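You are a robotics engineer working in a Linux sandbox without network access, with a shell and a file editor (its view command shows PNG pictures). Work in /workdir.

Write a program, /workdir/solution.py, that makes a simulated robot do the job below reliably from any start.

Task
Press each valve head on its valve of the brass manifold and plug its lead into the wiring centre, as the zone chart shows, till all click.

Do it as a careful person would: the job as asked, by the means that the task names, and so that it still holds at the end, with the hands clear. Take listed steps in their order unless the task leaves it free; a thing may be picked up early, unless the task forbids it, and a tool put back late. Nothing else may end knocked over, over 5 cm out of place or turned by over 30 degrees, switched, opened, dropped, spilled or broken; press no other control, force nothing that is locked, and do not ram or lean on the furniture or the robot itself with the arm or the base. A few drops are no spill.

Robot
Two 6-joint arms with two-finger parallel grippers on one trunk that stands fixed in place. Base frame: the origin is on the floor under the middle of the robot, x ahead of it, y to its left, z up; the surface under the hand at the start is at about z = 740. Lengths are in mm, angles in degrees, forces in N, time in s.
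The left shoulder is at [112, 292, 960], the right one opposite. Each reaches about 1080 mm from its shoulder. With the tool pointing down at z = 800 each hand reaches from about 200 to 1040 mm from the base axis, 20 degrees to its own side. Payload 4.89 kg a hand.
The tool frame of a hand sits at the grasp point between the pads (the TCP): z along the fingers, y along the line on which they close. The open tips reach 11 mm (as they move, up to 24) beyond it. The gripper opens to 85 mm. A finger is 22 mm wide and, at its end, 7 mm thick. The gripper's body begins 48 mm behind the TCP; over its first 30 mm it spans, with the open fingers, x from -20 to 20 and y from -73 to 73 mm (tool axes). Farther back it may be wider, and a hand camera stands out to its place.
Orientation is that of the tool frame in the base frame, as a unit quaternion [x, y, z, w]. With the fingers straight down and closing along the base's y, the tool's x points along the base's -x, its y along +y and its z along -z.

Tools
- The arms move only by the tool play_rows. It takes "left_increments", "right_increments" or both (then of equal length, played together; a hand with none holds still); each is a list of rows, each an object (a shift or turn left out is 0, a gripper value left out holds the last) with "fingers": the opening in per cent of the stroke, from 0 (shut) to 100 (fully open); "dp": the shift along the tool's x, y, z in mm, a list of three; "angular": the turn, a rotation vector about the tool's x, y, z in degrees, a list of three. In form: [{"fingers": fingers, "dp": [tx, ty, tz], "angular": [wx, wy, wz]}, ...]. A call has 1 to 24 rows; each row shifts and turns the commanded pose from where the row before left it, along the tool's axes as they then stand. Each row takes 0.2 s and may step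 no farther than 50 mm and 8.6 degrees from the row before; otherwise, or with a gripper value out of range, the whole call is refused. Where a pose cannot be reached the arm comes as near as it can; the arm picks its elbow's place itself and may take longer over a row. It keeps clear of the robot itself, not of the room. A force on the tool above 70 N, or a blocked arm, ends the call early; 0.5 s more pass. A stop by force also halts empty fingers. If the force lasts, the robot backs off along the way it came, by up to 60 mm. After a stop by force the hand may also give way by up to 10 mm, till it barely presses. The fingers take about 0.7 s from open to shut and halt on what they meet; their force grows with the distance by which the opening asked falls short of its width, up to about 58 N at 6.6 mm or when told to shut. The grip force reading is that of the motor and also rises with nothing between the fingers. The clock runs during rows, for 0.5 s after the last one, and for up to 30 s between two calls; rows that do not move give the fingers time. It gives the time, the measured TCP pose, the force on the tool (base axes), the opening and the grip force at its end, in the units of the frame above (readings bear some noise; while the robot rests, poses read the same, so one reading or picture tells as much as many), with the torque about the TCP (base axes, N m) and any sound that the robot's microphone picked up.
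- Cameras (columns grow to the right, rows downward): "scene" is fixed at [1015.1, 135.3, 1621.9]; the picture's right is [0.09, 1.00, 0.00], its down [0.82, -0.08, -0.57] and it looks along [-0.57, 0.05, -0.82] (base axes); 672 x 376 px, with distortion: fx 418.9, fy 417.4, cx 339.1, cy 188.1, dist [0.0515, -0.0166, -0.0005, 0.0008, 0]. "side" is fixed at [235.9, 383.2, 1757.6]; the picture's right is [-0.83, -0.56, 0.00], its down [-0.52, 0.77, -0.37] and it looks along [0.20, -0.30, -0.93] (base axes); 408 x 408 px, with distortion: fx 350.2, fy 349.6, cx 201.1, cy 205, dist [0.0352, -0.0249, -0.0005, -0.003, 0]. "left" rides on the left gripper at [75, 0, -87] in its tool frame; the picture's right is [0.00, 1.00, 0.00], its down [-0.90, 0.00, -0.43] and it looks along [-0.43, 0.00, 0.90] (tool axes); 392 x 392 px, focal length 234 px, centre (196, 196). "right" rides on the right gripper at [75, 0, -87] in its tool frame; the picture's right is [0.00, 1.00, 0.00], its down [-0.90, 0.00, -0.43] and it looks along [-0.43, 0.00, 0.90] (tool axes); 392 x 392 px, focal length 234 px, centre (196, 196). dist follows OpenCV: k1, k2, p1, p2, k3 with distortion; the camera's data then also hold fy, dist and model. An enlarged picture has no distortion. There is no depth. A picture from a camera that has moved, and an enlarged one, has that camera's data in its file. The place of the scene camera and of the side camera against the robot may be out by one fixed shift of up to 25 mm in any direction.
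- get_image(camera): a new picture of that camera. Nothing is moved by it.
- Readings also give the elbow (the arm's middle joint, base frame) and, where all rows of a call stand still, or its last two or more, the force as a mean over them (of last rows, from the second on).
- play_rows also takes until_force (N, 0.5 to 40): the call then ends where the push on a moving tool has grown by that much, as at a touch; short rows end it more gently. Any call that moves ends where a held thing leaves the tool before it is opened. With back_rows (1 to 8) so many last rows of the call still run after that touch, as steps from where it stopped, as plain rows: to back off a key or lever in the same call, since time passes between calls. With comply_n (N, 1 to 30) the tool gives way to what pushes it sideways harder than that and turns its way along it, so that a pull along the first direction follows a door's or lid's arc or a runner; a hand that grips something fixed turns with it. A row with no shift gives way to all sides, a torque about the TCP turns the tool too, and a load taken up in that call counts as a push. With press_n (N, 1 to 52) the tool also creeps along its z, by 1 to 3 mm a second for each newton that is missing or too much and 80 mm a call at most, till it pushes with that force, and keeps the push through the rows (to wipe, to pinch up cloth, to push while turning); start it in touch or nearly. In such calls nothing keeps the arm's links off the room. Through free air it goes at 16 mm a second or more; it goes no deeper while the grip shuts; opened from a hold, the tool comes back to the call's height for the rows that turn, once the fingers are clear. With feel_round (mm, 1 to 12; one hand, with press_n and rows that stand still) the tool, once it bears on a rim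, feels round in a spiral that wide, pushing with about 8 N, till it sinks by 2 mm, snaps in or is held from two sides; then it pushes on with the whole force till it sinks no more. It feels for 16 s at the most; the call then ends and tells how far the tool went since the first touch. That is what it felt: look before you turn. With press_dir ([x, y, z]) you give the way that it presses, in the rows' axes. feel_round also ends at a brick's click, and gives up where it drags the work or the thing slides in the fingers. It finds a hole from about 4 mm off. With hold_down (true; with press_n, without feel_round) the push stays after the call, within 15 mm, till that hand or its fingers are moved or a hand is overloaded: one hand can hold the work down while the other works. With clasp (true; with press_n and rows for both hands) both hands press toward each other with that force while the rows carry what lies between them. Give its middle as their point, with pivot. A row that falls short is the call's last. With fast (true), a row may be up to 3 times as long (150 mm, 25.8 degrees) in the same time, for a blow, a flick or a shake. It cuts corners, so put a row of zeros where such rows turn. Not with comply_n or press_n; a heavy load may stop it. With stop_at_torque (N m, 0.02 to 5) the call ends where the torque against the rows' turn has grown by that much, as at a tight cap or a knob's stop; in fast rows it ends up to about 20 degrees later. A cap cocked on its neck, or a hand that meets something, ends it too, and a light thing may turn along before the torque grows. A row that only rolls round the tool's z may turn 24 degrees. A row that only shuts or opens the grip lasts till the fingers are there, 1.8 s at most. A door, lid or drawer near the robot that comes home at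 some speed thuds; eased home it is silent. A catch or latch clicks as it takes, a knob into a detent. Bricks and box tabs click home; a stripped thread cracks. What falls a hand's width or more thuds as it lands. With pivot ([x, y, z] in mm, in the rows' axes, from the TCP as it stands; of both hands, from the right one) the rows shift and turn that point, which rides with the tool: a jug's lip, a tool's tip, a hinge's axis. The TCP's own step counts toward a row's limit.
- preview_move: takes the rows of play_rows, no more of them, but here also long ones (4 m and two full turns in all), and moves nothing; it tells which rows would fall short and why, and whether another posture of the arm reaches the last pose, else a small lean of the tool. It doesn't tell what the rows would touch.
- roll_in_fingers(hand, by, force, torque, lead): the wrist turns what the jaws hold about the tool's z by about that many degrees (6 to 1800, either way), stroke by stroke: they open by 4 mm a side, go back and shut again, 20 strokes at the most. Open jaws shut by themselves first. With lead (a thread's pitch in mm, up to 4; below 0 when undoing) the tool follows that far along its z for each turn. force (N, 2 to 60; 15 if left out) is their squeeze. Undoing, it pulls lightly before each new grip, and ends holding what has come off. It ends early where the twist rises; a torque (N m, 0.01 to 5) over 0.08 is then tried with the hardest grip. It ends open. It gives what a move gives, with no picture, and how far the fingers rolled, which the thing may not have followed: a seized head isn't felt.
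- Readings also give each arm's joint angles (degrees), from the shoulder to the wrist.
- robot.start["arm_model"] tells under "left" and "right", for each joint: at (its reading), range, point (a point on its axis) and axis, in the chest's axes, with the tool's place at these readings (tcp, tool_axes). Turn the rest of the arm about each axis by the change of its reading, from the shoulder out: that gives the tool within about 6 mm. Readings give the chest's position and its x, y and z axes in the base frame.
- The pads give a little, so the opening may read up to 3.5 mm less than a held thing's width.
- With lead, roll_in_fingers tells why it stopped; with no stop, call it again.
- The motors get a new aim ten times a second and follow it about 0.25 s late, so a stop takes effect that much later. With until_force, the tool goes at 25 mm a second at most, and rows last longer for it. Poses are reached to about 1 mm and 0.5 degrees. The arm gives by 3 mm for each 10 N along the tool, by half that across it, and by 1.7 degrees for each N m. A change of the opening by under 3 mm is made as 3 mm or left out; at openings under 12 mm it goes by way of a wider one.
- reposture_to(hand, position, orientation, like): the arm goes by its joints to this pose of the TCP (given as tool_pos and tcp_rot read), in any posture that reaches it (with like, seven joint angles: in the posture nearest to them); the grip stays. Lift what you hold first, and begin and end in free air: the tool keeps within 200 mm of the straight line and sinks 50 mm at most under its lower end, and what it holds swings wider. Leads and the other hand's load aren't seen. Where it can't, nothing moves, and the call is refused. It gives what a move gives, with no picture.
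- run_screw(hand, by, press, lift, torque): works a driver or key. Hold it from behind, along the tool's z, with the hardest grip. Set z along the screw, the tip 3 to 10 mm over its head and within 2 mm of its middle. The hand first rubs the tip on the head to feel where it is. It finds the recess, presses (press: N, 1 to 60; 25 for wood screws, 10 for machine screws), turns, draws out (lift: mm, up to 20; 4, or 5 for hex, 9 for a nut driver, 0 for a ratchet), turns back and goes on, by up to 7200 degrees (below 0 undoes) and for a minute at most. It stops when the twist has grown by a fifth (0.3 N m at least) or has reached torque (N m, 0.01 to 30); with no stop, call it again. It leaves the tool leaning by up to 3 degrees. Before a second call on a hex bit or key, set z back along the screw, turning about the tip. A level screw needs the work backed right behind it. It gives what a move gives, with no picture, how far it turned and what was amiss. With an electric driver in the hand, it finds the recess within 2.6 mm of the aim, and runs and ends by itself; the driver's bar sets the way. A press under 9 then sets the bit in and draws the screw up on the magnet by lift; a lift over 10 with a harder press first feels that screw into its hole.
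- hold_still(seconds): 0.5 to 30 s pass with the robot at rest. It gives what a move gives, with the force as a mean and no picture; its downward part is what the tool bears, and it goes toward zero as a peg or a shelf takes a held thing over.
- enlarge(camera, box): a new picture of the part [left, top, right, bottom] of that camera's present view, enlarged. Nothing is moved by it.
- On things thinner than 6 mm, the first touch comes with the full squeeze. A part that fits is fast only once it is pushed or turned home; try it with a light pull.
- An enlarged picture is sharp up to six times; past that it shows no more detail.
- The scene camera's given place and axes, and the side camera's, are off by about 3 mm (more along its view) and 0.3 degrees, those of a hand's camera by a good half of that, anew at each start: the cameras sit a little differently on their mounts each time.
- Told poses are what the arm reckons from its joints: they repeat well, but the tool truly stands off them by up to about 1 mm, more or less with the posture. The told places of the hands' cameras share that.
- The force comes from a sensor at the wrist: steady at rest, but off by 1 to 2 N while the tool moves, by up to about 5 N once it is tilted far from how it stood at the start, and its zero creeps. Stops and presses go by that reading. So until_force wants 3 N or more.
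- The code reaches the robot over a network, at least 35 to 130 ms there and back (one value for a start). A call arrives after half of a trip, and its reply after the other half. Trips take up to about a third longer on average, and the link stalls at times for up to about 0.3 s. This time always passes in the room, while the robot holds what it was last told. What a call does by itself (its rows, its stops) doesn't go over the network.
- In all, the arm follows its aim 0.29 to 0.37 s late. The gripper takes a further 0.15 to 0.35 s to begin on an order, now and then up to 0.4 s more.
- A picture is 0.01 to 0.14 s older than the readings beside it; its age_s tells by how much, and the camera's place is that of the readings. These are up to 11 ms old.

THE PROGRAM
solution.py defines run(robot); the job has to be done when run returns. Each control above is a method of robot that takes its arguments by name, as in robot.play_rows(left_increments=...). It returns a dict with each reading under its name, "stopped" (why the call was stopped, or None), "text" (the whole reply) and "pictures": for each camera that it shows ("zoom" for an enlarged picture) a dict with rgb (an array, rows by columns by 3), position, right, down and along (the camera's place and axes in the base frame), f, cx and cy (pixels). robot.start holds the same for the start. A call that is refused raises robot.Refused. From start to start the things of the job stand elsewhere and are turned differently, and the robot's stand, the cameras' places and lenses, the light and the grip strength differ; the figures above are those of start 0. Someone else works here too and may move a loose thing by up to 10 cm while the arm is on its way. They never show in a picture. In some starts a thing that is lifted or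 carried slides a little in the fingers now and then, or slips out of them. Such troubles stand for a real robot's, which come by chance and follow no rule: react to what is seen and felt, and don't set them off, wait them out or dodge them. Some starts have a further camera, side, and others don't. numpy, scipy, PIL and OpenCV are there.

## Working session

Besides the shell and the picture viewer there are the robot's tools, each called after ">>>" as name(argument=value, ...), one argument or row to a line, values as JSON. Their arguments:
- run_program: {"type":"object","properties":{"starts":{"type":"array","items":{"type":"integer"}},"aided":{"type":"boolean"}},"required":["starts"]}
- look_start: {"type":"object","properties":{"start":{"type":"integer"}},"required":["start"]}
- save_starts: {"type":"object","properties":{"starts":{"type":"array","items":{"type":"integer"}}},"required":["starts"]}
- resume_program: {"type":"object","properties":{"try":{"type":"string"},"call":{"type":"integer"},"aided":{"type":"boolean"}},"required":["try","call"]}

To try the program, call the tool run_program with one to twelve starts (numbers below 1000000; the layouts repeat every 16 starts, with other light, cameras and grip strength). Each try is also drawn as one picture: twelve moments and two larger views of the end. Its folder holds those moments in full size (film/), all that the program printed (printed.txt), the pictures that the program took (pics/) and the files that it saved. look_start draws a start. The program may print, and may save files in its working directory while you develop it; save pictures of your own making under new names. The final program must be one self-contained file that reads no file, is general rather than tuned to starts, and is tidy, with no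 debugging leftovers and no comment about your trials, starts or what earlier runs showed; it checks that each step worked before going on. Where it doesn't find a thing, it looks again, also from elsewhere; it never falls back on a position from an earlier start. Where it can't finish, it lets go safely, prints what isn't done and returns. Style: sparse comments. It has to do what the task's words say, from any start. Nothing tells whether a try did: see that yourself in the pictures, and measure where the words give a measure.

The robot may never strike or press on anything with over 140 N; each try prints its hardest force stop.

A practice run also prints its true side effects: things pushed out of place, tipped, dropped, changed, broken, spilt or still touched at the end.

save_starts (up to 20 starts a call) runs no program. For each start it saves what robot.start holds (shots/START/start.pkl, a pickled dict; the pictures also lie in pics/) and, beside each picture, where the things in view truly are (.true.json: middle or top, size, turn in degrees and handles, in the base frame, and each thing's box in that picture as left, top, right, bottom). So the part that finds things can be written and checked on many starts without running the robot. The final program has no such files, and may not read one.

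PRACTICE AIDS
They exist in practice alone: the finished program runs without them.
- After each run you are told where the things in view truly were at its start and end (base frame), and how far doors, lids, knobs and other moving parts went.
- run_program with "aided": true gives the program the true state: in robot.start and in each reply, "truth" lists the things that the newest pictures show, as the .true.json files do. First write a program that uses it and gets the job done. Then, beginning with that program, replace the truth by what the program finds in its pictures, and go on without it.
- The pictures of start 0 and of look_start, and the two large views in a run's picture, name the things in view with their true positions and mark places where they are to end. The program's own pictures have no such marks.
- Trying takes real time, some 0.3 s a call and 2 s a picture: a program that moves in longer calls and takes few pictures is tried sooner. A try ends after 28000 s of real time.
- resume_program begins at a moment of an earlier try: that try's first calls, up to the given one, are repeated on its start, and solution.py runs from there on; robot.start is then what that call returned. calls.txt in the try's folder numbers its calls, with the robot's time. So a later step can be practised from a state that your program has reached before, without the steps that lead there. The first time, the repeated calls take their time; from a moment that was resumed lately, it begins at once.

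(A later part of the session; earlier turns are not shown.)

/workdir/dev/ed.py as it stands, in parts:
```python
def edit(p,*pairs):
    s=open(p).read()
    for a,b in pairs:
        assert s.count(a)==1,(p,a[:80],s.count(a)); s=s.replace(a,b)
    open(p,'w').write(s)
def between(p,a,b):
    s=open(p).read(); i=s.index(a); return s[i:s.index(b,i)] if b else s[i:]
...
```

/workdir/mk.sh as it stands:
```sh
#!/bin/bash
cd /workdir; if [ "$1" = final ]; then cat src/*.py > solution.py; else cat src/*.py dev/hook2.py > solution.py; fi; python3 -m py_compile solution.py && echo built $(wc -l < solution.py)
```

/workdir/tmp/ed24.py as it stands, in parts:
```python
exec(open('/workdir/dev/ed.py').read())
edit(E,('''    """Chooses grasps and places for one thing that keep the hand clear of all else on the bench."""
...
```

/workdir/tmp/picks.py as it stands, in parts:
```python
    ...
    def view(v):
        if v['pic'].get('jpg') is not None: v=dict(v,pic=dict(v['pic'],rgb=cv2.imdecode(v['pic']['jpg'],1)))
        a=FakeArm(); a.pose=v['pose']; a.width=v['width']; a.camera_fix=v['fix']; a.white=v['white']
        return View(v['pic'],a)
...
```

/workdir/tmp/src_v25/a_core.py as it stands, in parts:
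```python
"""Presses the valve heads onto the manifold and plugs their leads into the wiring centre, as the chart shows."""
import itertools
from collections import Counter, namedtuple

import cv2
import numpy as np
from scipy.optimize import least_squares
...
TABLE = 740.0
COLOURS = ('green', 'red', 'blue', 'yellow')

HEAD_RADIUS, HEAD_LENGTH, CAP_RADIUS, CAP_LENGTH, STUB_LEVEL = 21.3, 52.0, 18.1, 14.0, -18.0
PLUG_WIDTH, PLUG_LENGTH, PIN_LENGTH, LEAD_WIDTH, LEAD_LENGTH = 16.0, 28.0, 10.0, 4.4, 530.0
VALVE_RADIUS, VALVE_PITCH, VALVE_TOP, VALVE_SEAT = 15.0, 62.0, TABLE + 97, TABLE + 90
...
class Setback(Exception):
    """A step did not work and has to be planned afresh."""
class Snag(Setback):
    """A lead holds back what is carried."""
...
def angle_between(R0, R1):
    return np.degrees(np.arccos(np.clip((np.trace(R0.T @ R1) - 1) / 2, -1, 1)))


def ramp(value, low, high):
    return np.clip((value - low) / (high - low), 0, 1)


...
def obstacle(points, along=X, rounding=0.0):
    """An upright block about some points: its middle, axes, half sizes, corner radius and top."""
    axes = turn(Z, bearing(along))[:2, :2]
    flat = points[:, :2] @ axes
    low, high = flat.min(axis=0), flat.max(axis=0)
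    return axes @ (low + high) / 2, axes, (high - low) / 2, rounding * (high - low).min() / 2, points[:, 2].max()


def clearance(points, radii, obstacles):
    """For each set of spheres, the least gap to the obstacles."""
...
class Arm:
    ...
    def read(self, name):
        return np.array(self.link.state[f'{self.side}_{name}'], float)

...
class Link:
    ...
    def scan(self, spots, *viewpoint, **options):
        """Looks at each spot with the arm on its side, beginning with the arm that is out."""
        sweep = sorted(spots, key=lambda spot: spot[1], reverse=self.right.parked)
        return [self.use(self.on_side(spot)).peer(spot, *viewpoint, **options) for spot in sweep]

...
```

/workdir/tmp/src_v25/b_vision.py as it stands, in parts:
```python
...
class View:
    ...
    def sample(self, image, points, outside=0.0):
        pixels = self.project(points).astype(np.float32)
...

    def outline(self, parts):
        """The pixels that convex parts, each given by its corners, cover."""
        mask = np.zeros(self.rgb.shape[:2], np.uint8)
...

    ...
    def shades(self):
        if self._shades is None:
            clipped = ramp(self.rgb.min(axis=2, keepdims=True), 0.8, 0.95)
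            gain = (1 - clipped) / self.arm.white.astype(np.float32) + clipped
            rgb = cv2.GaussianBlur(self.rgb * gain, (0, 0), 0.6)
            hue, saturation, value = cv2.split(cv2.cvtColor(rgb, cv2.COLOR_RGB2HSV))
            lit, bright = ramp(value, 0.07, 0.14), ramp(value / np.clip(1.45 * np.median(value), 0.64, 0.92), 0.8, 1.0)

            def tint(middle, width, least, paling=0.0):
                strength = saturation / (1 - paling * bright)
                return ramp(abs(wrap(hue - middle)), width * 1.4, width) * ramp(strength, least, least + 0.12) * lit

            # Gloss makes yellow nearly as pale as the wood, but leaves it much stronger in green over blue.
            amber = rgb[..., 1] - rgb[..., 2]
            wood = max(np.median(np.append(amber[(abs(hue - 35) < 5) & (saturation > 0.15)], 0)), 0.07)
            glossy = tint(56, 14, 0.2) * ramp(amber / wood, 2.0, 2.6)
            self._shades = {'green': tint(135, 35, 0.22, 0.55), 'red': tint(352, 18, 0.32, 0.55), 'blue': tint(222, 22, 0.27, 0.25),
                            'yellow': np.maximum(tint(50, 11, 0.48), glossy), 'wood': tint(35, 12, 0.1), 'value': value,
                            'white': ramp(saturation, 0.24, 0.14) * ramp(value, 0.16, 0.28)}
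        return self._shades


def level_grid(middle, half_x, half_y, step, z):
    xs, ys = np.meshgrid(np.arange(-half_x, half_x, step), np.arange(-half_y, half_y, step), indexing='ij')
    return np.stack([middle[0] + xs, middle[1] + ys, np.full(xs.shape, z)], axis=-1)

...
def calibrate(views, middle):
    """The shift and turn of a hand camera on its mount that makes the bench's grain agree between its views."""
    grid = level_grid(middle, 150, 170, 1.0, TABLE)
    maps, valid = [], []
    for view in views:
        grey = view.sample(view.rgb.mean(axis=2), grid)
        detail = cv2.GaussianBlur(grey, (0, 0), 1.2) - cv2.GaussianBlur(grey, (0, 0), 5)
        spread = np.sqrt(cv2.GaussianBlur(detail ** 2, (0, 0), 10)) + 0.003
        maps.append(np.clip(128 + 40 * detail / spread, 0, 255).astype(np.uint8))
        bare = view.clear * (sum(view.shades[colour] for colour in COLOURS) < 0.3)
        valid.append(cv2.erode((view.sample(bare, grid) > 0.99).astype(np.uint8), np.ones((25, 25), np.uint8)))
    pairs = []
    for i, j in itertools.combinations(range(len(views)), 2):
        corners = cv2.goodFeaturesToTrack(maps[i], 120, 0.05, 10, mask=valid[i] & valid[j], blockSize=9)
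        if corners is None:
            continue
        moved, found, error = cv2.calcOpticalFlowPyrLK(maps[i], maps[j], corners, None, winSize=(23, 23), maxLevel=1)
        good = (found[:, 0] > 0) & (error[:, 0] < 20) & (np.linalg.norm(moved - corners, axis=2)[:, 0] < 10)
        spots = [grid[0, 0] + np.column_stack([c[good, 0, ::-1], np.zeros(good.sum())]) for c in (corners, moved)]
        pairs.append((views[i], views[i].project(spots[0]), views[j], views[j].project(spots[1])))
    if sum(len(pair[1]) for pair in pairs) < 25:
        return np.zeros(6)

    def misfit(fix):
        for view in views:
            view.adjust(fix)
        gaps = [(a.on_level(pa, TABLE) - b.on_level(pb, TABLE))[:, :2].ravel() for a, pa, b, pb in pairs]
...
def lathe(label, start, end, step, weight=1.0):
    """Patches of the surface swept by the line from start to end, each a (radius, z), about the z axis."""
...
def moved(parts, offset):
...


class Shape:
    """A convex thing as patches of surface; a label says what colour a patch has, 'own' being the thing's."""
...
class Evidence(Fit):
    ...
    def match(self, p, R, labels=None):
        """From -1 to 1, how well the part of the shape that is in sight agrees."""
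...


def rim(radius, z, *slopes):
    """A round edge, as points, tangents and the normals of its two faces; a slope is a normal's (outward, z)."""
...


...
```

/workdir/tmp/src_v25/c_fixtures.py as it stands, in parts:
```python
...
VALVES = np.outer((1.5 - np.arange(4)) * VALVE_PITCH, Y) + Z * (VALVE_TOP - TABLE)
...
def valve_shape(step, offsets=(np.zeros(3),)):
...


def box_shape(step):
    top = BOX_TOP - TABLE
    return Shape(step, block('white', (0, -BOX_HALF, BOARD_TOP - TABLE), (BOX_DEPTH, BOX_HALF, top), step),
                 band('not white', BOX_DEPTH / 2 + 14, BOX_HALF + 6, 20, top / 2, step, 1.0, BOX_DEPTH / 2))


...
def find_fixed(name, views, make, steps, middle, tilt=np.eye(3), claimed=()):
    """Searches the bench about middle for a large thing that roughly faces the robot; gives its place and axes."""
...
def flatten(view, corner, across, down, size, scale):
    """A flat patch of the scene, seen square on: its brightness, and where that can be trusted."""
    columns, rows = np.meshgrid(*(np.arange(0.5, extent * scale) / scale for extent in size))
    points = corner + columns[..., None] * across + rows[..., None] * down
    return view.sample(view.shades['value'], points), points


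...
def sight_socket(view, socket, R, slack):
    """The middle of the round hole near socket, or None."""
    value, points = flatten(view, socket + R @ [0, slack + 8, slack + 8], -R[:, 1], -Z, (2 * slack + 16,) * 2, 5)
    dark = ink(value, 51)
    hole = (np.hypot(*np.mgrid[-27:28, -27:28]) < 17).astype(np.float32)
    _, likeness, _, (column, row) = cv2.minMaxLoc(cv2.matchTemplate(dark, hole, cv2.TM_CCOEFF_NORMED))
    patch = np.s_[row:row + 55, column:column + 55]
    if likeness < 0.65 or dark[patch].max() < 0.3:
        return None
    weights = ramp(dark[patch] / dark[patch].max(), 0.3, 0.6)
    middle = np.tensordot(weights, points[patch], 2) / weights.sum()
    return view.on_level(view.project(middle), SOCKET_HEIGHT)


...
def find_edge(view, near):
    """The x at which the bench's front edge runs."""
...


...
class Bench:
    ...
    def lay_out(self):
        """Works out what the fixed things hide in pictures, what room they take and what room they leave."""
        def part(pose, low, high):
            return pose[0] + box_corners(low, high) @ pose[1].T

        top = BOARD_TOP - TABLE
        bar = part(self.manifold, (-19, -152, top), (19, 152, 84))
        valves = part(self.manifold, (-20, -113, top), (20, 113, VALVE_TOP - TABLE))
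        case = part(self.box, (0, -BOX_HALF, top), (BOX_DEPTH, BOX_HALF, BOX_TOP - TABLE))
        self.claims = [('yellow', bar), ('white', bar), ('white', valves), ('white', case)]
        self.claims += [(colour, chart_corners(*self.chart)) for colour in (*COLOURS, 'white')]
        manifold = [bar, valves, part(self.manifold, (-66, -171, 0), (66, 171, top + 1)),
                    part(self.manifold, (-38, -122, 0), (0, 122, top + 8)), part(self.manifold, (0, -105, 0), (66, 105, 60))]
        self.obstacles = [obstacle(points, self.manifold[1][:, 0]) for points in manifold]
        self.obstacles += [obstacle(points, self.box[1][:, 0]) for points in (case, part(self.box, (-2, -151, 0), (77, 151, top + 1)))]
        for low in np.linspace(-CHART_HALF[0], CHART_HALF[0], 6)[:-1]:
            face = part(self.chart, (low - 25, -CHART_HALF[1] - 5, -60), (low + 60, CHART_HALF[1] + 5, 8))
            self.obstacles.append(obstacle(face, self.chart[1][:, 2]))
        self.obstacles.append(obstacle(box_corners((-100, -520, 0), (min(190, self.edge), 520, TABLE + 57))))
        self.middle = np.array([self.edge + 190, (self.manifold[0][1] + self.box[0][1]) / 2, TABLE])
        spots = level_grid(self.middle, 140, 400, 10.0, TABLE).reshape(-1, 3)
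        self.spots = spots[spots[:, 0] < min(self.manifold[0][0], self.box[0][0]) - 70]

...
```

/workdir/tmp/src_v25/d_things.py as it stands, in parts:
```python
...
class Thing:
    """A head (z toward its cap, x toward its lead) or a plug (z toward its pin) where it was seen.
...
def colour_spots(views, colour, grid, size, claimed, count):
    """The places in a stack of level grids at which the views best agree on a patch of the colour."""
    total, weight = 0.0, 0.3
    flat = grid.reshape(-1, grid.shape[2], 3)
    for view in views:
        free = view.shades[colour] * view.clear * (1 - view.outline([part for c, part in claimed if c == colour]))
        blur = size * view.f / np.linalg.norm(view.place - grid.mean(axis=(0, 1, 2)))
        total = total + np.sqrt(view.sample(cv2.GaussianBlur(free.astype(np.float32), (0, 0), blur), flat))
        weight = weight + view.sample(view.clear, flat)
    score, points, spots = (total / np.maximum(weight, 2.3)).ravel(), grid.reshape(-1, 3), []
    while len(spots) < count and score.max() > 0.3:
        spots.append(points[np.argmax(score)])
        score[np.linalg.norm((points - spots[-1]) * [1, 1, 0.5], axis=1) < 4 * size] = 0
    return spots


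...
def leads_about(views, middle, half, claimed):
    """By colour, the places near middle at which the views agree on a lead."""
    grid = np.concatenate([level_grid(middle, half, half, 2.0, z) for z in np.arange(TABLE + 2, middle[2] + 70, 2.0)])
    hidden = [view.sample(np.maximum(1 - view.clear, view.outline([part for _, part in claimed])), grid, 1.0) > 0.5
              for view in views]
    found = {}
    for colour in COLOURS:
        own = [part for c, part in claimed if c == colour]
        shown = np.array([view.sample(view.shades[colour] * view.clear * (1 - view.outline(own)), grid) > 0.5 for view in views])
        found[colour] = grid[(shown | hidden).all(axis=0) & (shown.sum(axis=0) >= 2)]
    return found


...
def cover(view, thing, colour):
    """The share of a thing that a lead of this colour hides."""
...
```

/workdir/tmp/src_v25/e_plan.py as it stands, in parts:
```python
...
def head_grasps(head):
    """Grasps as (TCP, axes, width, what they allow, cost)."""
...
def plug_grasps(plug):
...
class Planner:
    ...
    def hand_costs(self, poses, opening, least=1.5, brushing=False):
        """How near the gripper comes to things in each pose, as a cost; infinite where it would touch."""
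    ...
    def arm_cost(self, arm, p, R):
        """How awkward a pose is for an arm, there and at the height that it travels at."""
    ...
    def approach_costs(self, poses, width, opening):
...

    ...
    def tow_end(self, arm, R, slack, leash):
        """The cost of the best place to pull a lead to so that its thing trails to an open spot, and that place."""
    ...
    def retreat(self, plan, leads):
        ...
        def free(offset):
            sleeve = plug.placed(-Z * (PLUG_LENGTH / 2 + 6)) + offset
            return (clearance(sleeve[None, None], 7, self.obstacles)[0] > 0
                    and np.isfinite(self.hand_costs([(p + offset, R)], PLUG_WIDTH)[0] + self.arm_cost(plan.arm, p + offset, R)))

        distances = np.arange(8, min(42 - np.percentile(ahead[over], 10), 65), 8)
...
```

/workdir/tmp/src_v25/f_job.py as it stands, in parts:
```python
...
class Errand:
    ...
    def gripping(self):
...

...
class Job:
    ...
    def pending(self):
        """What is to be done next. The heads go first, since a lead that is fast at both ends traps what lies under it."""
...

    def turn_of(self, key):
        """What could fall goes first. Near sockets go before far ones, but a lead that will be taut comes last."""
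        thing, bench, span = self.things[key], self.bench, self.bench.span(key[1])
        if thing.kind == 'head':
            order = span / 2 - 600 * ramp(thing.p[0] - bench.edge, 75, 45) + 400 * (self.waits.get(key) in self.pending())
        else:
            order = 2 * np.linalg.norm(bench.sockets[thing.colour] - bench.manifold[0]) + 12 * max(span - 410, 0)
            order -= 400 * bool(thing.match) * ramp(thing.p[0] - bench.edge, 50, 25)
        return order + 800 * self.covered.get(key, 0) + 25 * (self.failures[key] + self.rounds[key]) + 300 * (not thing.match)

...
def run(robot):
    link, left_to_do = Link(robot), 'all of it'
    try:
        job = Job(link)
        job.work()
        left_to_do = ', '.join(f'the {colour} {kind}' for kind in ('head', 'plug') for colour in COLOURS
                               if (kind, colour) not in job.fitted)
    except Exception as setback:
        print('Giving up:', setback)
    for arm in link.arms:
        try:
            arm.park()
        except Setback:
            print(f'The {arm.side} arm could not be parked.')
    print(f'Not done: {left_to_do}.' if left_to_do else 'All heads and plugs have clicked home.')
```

```bash
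cd /workdir; awk 'length>120 {print FILENAME":"FNR": "$0}' src/*.py
```

```text
src/a_core.py:253:         return [{'dp': (R0.T @ (p1 - p0)).tolist(), 'angular': Rotation.from_matrix(R0.T @ R1).as_rotvec(degrees=True).tolist()}
src/b_vision.py:76:             self._shades = {'green': tint(135, 35, 0.22, 0.55), 'red': tint(352, 18, 0.32, 0.55), 'blue': tint(222, 22, 0.27, 0.25),
src/b_vision.py:312:          'head': [rim(HEAD_RADIUS - 0.3, -HEAD_LENGTH / 2, (1, 0), (0, -1)), rim(CAP_RADIUS, HEAD_LENGTH / 2, (1, 0.3), (0, 1)),
src/c_fixtures.py:11:     disc = lathe('white', (VALVE_RADIUS - 2, 0), (0, 0), step) + lathe('white', (VALVE_RADIUS, -2), (VALVE_RADIUS - 2, 0), step)
src/c_fixtures.py:192:         manifold = find_fixed('manifold', views, lambda step: valve_shape(step, VALVES), (8, 3), middle, claimed=claimed)
src/c_fixtures.py:195:         return manifold, box, chart, find_edge(self.link.scan([front + Y * 150], -40, 400 + up, aside, lean=-20)[0], front)
src/c_fixtures.py:256:                     part(self.manifold, (-38, -122, 0), (0, 122, top + 8)), part(self.manifold, (0, -105, 0), (66, 105, 60))]
src/c_fixtures.py:258:         self.obstacles += [obstacle(points, self.box[1][:, 0]) for points in (case, part(self.box, (-2, -151, 0), (77, 151, top + 1)))]
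src/d_things.py:160:         shown = np.array([view.sample(view.shades[colour] * view.clear * (1 - view.outline(own)), grid) > 0.5 for view in views])
src/e_plan.py:136:         failures = sum(np.linalg.norm(p - plan.grasp[0]) < 12 and angle_between(R, plan.grasp[1]) < 14 for plan in self.tried)
src/e_plan.py:147:         options = [grasp for grasp in (head_grasps if thing.kind == 'head' else plug_grasps)(thing) if grasp[1][2, 2] < -0.45]
src/e_plan.py:151:             for (p, R, _, purposes, cost), crowding in zip(batch, self.approach_costs([grasp[:2] for grasp in batch], width, opening)):
src/e_plan.py:179:                     further, end = self.tow_end(arm, R, *((0, tether - 20) if self.hanging else (slack, LEAD_LENGTH - slack)))
src/e_plan.py:205:         """Poses that lift a held head till its plug swings free, put the plug on a bare spot and lay the lead from there."""
src/e_plan.py:216:         """Poses that draw a grasped thing out of a cramped place, or a plug from under the leads that pass over its nose."""
src/e_plan.py:232:                     and np.isfinite(self.hand_costs([(p + offset, R)], PLUG_WIDTH)[0] + self.arm_cost(plan.arm, p + offset, R)))
src/f_job.py:40:         if evidence.match(thing.p, thing.R) < (evidence.match(p, R) - 0.1 if elsewhere else -1) or evidence.match(p, R) < 0:
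src/f_job.py:91:         merits = [fit[2] - 0.02 * (k > 0) - (kind == 'head') * angle_between(R, fit[1]) / 250 for k, fit in enumerate(fits)]
src/f_job.py:126:             raise Snag(f'the {self.thing.name} is held back') if self.gripping() else Setback(f'the {self.thing.name} slipped')
src/f_job.py:202:         """Pushes on in small steps till the thing sits firm or bears on the rim; true if it clicked and went on by leap."""
src/f_job.py:213:             if push > (20 if leapt or since_click > 1 else most + 10 * since_click) or short < -7 or not self.gripping():
src/f_job.py:265:         views = self.link.scan([middle + Y * (y + aside) for y in (330, 110, -110, -330)], 20 + back, 440 + up, lean=-10)
src/f_job.py:274:                     self.covered[kind, colour] = sum(cover(steepest, thing, other) for other in COLOURS if other != colour)
src/f_job.py:297:         return Thing(*key, points[np.argmax(np.where(along < 900, along, 0) + 900 * at_edge * (at_edge.sum() > 3))] + Z * 5, np.eye(3), match=0.0)
src/f_job.py:355:         """What is to be done next. The heads go first, since a lead that is fast at both ends traps what lies under it."""
src/f_job.py:357:             keys = [(kind, colour) for colour in COLOURS if (kind, colour) not in self.fitted and self.rounds[kind, colour] < 24]
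src/f_job.py:366:             order = span / 2 - 600 * ramp(thing.p[0] - bench.edge, 75, 45) + 400 * (self.waits.get(key) in self.pending())
src/f_job.py:370:         return order + 800 * self.covered.get(key, 0) + 25 * (self.failures[key] + self.rounds[key]) + 300 * (not thing.match)
src/f_job.py:388:         # A head that has come loose can sit just as low as a fast one, so an unexplained sound has them all pressed again.
```

```bash
cd /workdir; python3 - <<'E'
exec(open('dev/ed.py').read())
edit(A,('''"""Presses the valve heads onto the manifold and plugs their leads into the wiring centre, as the chart shows."""
''','''"""Presses the valve heads onto the manifold and plugs their leads into the wiring centre, as the chart shows.

The hand cameras find the fixtures and read the chart. Then, round by round, the bench is surveyed and one head or plug
is grasped, brought into a handy pose if need be, and pushed till it clicks. At the end all of it is inspected.
"""
'''),
("""        return [{'dp': (R0.T @ (p1 - p0)).tolist(), 'angular': Rotation.from_matrix(R0.T @ R1).as_rotvec(degrees=True).tolist()}
""","""        return [{'dp': (R0.T @ (p1 - p0)).tolist(),
                 'angular': Rotation.from_matrix(R0.T @ R1).as_rotvec(degrees=True).tolist()}
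"""))
edit(B,(between(B,"            self._shades = {'green'","        return self._shades"),"""            self._shades = {'green': tint(135, 35, 0.22, 0.55), 'red': tint(352, 18, 0.32, 0.55),
                            'blue': tint(222, 22, 0.27, 0.25), 'yellow': np.maximum(tint(50, 11, 0.48), glossy),
                            'white': ramp(saturation, 0.24, 0.14) * ramp(value, 0.16, 0.28),
                            'wood': tint(35, 12, 0.1), 'value': value}
"""),
("""        return self._shades
""","""        return self._shades

    def unclaimed(self, colour, claimed):
        \"\"\"Where a colour shows that no known thing accounts for.\"\"\"
        return self.shades[colour] * self.clear * (1 - self.outline([part for c, part in claimed if c == colour]))
"""),
("""        spread = np.sqrt(cv2.GaussianBlur(detail ** 2, (0, 0), 10)) + 0.003
        maps.append(np.clip(128 + 40 * detail / spread, 0, 255)""","""        strength = np.sqrt(cv2.GaussianBlur(detail ** 2, (0, 0), 10)) + 0.003
        maps.append(np.clip(128 + 40 * detail / strength, 0, 255)"""),
("        moved, found, error = cv2","        twins, found, error = cv2"),("np.linalg.norm(moved - corners","np.linalg.norm(twins - corners"),("for c in (corners, moved)]","for c in (corners, twins)]"),
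("""         'head': [rim(HEAD_RADIUS - 0.3, -HEAD_LENGTH / 2, (1, 0), (0, -1)), rim(CAP_RADIUS, HEAD_LENGTH / 2, (1, 0.3), (0, 1)),
""","""         'head': [rim(HEAD_RADIUS - 0.3, -HEAD_LENGTH / 2, (1, 0), (0, -1)),
                  rim(CAP_RADIUS, HEAD_LENGTH / 2, (1, 0.3), (0, 1)),
"""))
edit(C,(between(C,"    disc = lathe('white', (VALVE_RADIUS - 2, 0)","\n\ndef box_shape"),"""    disc = (lathe('white', (VALVE_RADIUS - 2, 0), (0, 0), step)
            + lathe('white', (VALVE_RADIUS, -2), (VALVE_RADIUS - 2, 0), step)
            + lathe('not white', (VALVE_RADIUS + 10, -8), (VALVE_RADIUS + 3, -8), step, 0.7))
    return Shape(step, *(moved(disc, offset) for offset in offsets))
"""),
("seen square on: its brightness, and where that can be trusted.","seen square on: its brightness and its points."),
("    _, likeness, _, (column","    _, agreement, _, (column"),("    if likeness < 0.65","    if agreement < 0.65"),
("""        manifold = find_fixed('manifold', views, lambda step: valve_shape(step, VALVES), (8, 3), middle, claimed=claimed)
""","""        manifold = find_fixed('manifold', views, partial(valve_shape, offsets=VALVES), (8, 3), middle, claimed=claimed)
"""),
("""        return manifold, box, chart, find_edge(self.link.scan([front + Y * 150], -40, 400 + up, aside, lean=-20)[0], front)
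""","""        edge = find_edge(self.link.scan([front + Y * 150], -40, 400 + up, aside, lean=-20)[0], front)
        return manifold, box, chart, edge
"""),
(between(C,"        manifold = [bar, valves, part(","        for low in np.linspace"),"""        manifold = [bar, valves, part(self.manifold, (-66, -171, 0), (66, 171, top + 1)),
                    part(self.manifold, (-38, -122, 0), (0, 122, top + 8)),
                    part(self.manifold, (0, -105, 0), (66, 105, 60))]
        box = [case, part(self.box, (-2, -151, 0), (77, 151, top + 1))]
        self.obstacles = [obstacle(points, self.manifold[1][:, 0]) for points in manifold]
        self.obstacles += [obstacle(points, self.box[1][:, 0]) for points in box]
"""))
edit(A,("from collections import Counter, namedtuple\n","from collections import Counter, namedtuple\nfrom functools import partial\n"))
edit(D,("""        free = view.shades[colour] * view.clear * (1 - view.outline([part for c, part in claimed if c == colour]))
""","""        free = view.unclaimed(colour, claimed)
"""),
("""        own = [part for c, part in claimed if c == colour]
        shown = np.array([view.sample(view.shades[colour] * view.clear * (1 - view.outline(own)), grid) > 0.5 for view in views])
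""","""        shown = np.array([view.sample(view.unclaimed(colour, claimed), grid) > 0.5 for view in views])
"""),
("""        own = [part for c, part in claimed if c == colour]
        shown = [view.sample(view.shades[colour] * view.clear * (1 - view.outline(own)), grid) > 0.4 for view in views]
""","""        shown = [view.sample(view.unclaimed(colour, claimed), grid) > 0.4 for view in views]
"""))
edit(E,("""        failures = sum(np.linalg.norm(p - plan.grasp[0]) < 12 and angle_between(R, plan.grasp[1]) < 14 for plan in self.tried)
""","""        failures = sum(np.linalg.norm(p - plan.grasp[0]) < 12 and angle_between(R, plan.grasp[1]) < 14
                       for plan in self.tried)
"""),
("""        options = [grasp for grasp in (head_grasps if thing.kind == 'head' else plug_grasps)(thing) if grasp[1][2, 2] < -0.45]
""","""        options = head_grasps(thing) if thing.kind == 'head' else plug_grasps(thing)
        options = [grasp for grasp in options if grasp[1][2, 2] < -0.45]
"""),
("""            for (p, R, _, purposes, cost), crowding in zip(batch, self.approach_costs([grasp[:2] for grasp in batch], width, opening)):
""","""            crowdings = self.approach_costs([grasp[:2] for grasp in batch], width, opening)
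            for (p, R, _, purposes, cost), crowding in zip(batch, crowdings):
"""),
("""                    further, end = self.tow_end(arm, R, *((0, tether - 20) if self.hanging else (slack, LEAD_LENGTH - slack)))
""","""                    lengths = (0, tether - 20) if self.hanging else (slack, LEAD_LENGTH - slack)
                    further, end = self.tow_end(arm, R, *lengths)
"""),
("Poses that lift a held head till its plug swings free, put the plug on a bare spot and lay the lead from there.","Poses that lift a held head till its plug swings free, and lay plug and lead out from a bare spot."),
("Poses that draw a grasped thing out of a cramped place, or a plug from under the leads that pass over its nose.","Poses that draw a grasped thing out of a cramped place, or a plug from under the leads over its nose."),
("""            return (clearance(sleeve[None, None], 7, self.obstacles)[0] > 0
                    and np.isfinite(self.hand_costs([(p + offset, R)], PLUG_WIDTH)[0] + self.arm_cost(plan.arm, p + offset, R)))
""","""            cost = self.hand_costs([(p + offset, R)], PLUG_WIDTH)[0] + self.arm_cost(plan.arm, p + offset, R)
            return clearance(sleeve[None, None], 7, self.obstacles)[0] > 0 and np.isfinite(cost)
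"""))
edit(F,("""        if evidence.match(thing.p, thing.R) < (evidence.match(p, R) - 0.1 if elsewhere else -1) or evidence.match(p, R) < 0:
""","""        match = evidence.match(p, R)
        if match < 0 or (elsewhere and evidence.match(thing.p, thing.R) < match - 0.1):
"""),
("""        merits = [fit[2] - 0.02 * (k > 0) - (kind == 'head') * angle_between(R, fit[1]) / 250 for k, fit in enumerate(fits)]
""","""        merits = [fit[2] - 0.02 * (k > 0) - (kind == 'head') * angle_between(R, fit[1]) / 250
                  for k, fit in enumerate(fits)]
"""),
("""            raise Snag(f'the {self.thing.name} is held back') if self.gripping() else Setback(f'the {self.thing.name} slipped')
""","""            if self.gripping():
                raise Snag(f'the {self.thing.name} is held back')
            raise Setback(f'the {self.thing.name} slipped')
"""),
("Pushes on in small steps till the thing sits firm or bears on the rim; true if it clicked and went on by leap.","Pushes in small steps till the thing sits firm or bears on the rim; true if it clicked and leapt on."),
("""            if push > (20 if leapt or since_click > 1 else most + 10 * since_click) or short < -7 or not self.gripping():
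""","""            enough = 20 if leapt or since_click > 1 else most + 10 * since_click
            if push > enough or short < -7 or not self.gripping():
"""),
("""        views = self.link.scan([middle + Y * (y + aside) for y in (330, 110, -110, -330)], 20 + back, 440 + up, lean=-10)
""","""        spots = [middle + Y * (y + aside) for y in (330, 110, -110, -330)]
        views = self.link.scan(spots, 20 + back, 440 + up, lean=-10)
"""),
("sum(cover(steepest, thing, other) for other in COLOURS if other != colour)","sum(cover(steepest, thing, c) for c in COLOURS if c != colour)"),
("""        return Thing(*key, points[np.argmax(np.where(along < 900, along, 0) + 900 * at_edge * (at_edge.sum() > 3))] + Z * 5, np.eye(3), match=0.0)
""","""        end = points[np.argmax(np.where(along < 900, along, 0) + 900 * at_edge * (at_edge.sum() > 3))]
        return Thing(*key, end + Z * 5, np.eye(3), match=0.0)
"""),
(between(F,'        """What is to be done next.','    def turn_of'),'''        """What is to be done next. Heads go first, since a lead that is fast at both ends traps what lies under it."""
        keys = [key for key in PARTS if key not in self.fitted and self.rounds[key] < MOST_ROUNDS]
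        return [key for key in keys if key[0] == keys[0][0]]

'''),
("""            order = span / 2 - 600 * ramp(thing.p[0] - bench.edge, 75, 45) + 400 * (self.waits.get(key) in self.pending())
""","""            order = span / 2 + 400 * (self.waits.get(key) in self.pending())
            order -= 600 * ramp(thing.p[0] - bench.edge, 75, 45)
"""),
("""        return order + 800 * self.covered.get(key, 0) + 25 * (self.failures[key] + self.rounds[key]) + 300 * (not thing.match)
""","""        attempts = self.failures[key] + self.rounds[key]
        return order + 800 * self.covered.get(key, 0) + 25 * attempts + 300 * (not thing.match)
"""),
("# A head that has come loose can sit just as low as a fast one, so an unexplained sound has them all pressed again.","# A loose head can sit just as low as a fast one, so an unexplained pop has them all pressed again."),
("""', '.join(f'the {colour} {kind}' for kind in ('head', 'plug') for colour in COLOURS
                               if (kind, colour) not in job.fitted)""","""', '.join(f'the {colour} {kind}' for kind, colour in PARTS if (kind, colour) not in job.fitted)"""))
edit(A,("""COLOURS = ('green', 'red', 'blue', 'yellow')
""","""COLOURS = ('green', 'red', 'blue', 'yellow')
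PARTS = tuple(itertools.product(('head', 'plug'), COLOURS))
MOST_ROUNDS = 24
"""))
E
./mk.sh final; awk 'length>120 {print FILENAME":"FNR": "$0}' src/*.py; diff -r tmp/src_v25 src | grep -c "^[<>]"; sed -n '/def pending/,/def inspect/p' src/f_job.py; sed -n '/^def valve_shape/,/^def box_shape/p' src/c_fixtures.py;  sed -n '/self._shades = {/,/^def level_grid/p' src/b_vision.py
```

```text
built 2058
131
    def pending(self):
        """What is to be done next. Heads go first, since a lead that is fast at both ends traps what lies under it."""
        keys = [key for key in PARTS if key not in self.fitted and self.rounds[key] < MOST_ROUNDS]
        return [key for key in keys if key[0] == keys[0][0]]

    def turn_of(self, key):
        """What could fall goes first. Near sockets go before far ones, but a lead that will be taut comes last."""
        thing, bench, span = self.things[key], self.bench, self.bench.span(key[1])
        if thing.kind == 'head':
            order = span / 2 + 400 * (self.waits.get(key) in self.pending())
            order -= 600 * ramp(thing.p[0] - bench.edge, 75, 45)
        else:
            order = 2 * np.linalg.norm(bench.sockets[thing.colour] - bench.manifold[0]) + 12 * max(span - 410, 0)
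            order -= 400 * bool(thing.match) * ramp(thing.p[0] - bench.edge, 50, 25)
        attempts = self.failures[key] + self.rounds[key]
        return order + 800 * self.covered.get(key, 0) + 25 * attempts + 300 * (not thing.match)

    def inspect(self):
def valve_shape(step, offsets=(np.zeros(3),)):
    disc = (lathe('white', (VALVE_RADIUS - 2, 0), (0, 0), step)
            + lathe('white', (VALVE_RADIUS, -2), (VALVE_RADIUS - 2, 0), step)
            + lathe('not white', (VALVE_RADIUS + 10, -8), (VALVE_RADIUS + 3, -8), step, 0.7))
    return Shape(step, *(moved(disc, offset) for offset in offsets))


def box_shape(step):
            self._shades = {'green': tint(135, 35, 0.22, 0.55), 'red': tint(352, 18, 0.32, 0.55),
                            'blue': tint(222, 22, 0.27, 0.25), 'yellow': np.maximum(tint(50, 11, 0.48), glossy),
                            'white': ramp(saturation, 0.24, 0.14) * ramp(value, 0.16, 0.28),
                            'wood': tint(35, 12, 0.1), 'value': value}
        return self._shades

    def unclaimed(self, colour, claimed):
        """Where a colour shows that no known thing accounts for."""
        return self.shades[colour] * self.clear * (1 - self.outline([part for c, part in claimed if c == colour]))


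def level_grid(middle, half_x, half_y, step, z):
```

```bash
cd /workdir && cp -r src tmp/src_v26 2>/dev/null; ./mk.sh final; wc -l solution.py; python3 -m py_compile solution.py && echo ok; grep -n "open(\|pickle\|truth" solution.py | head
```

```text
built 2058
2058 solution.py
ok
```

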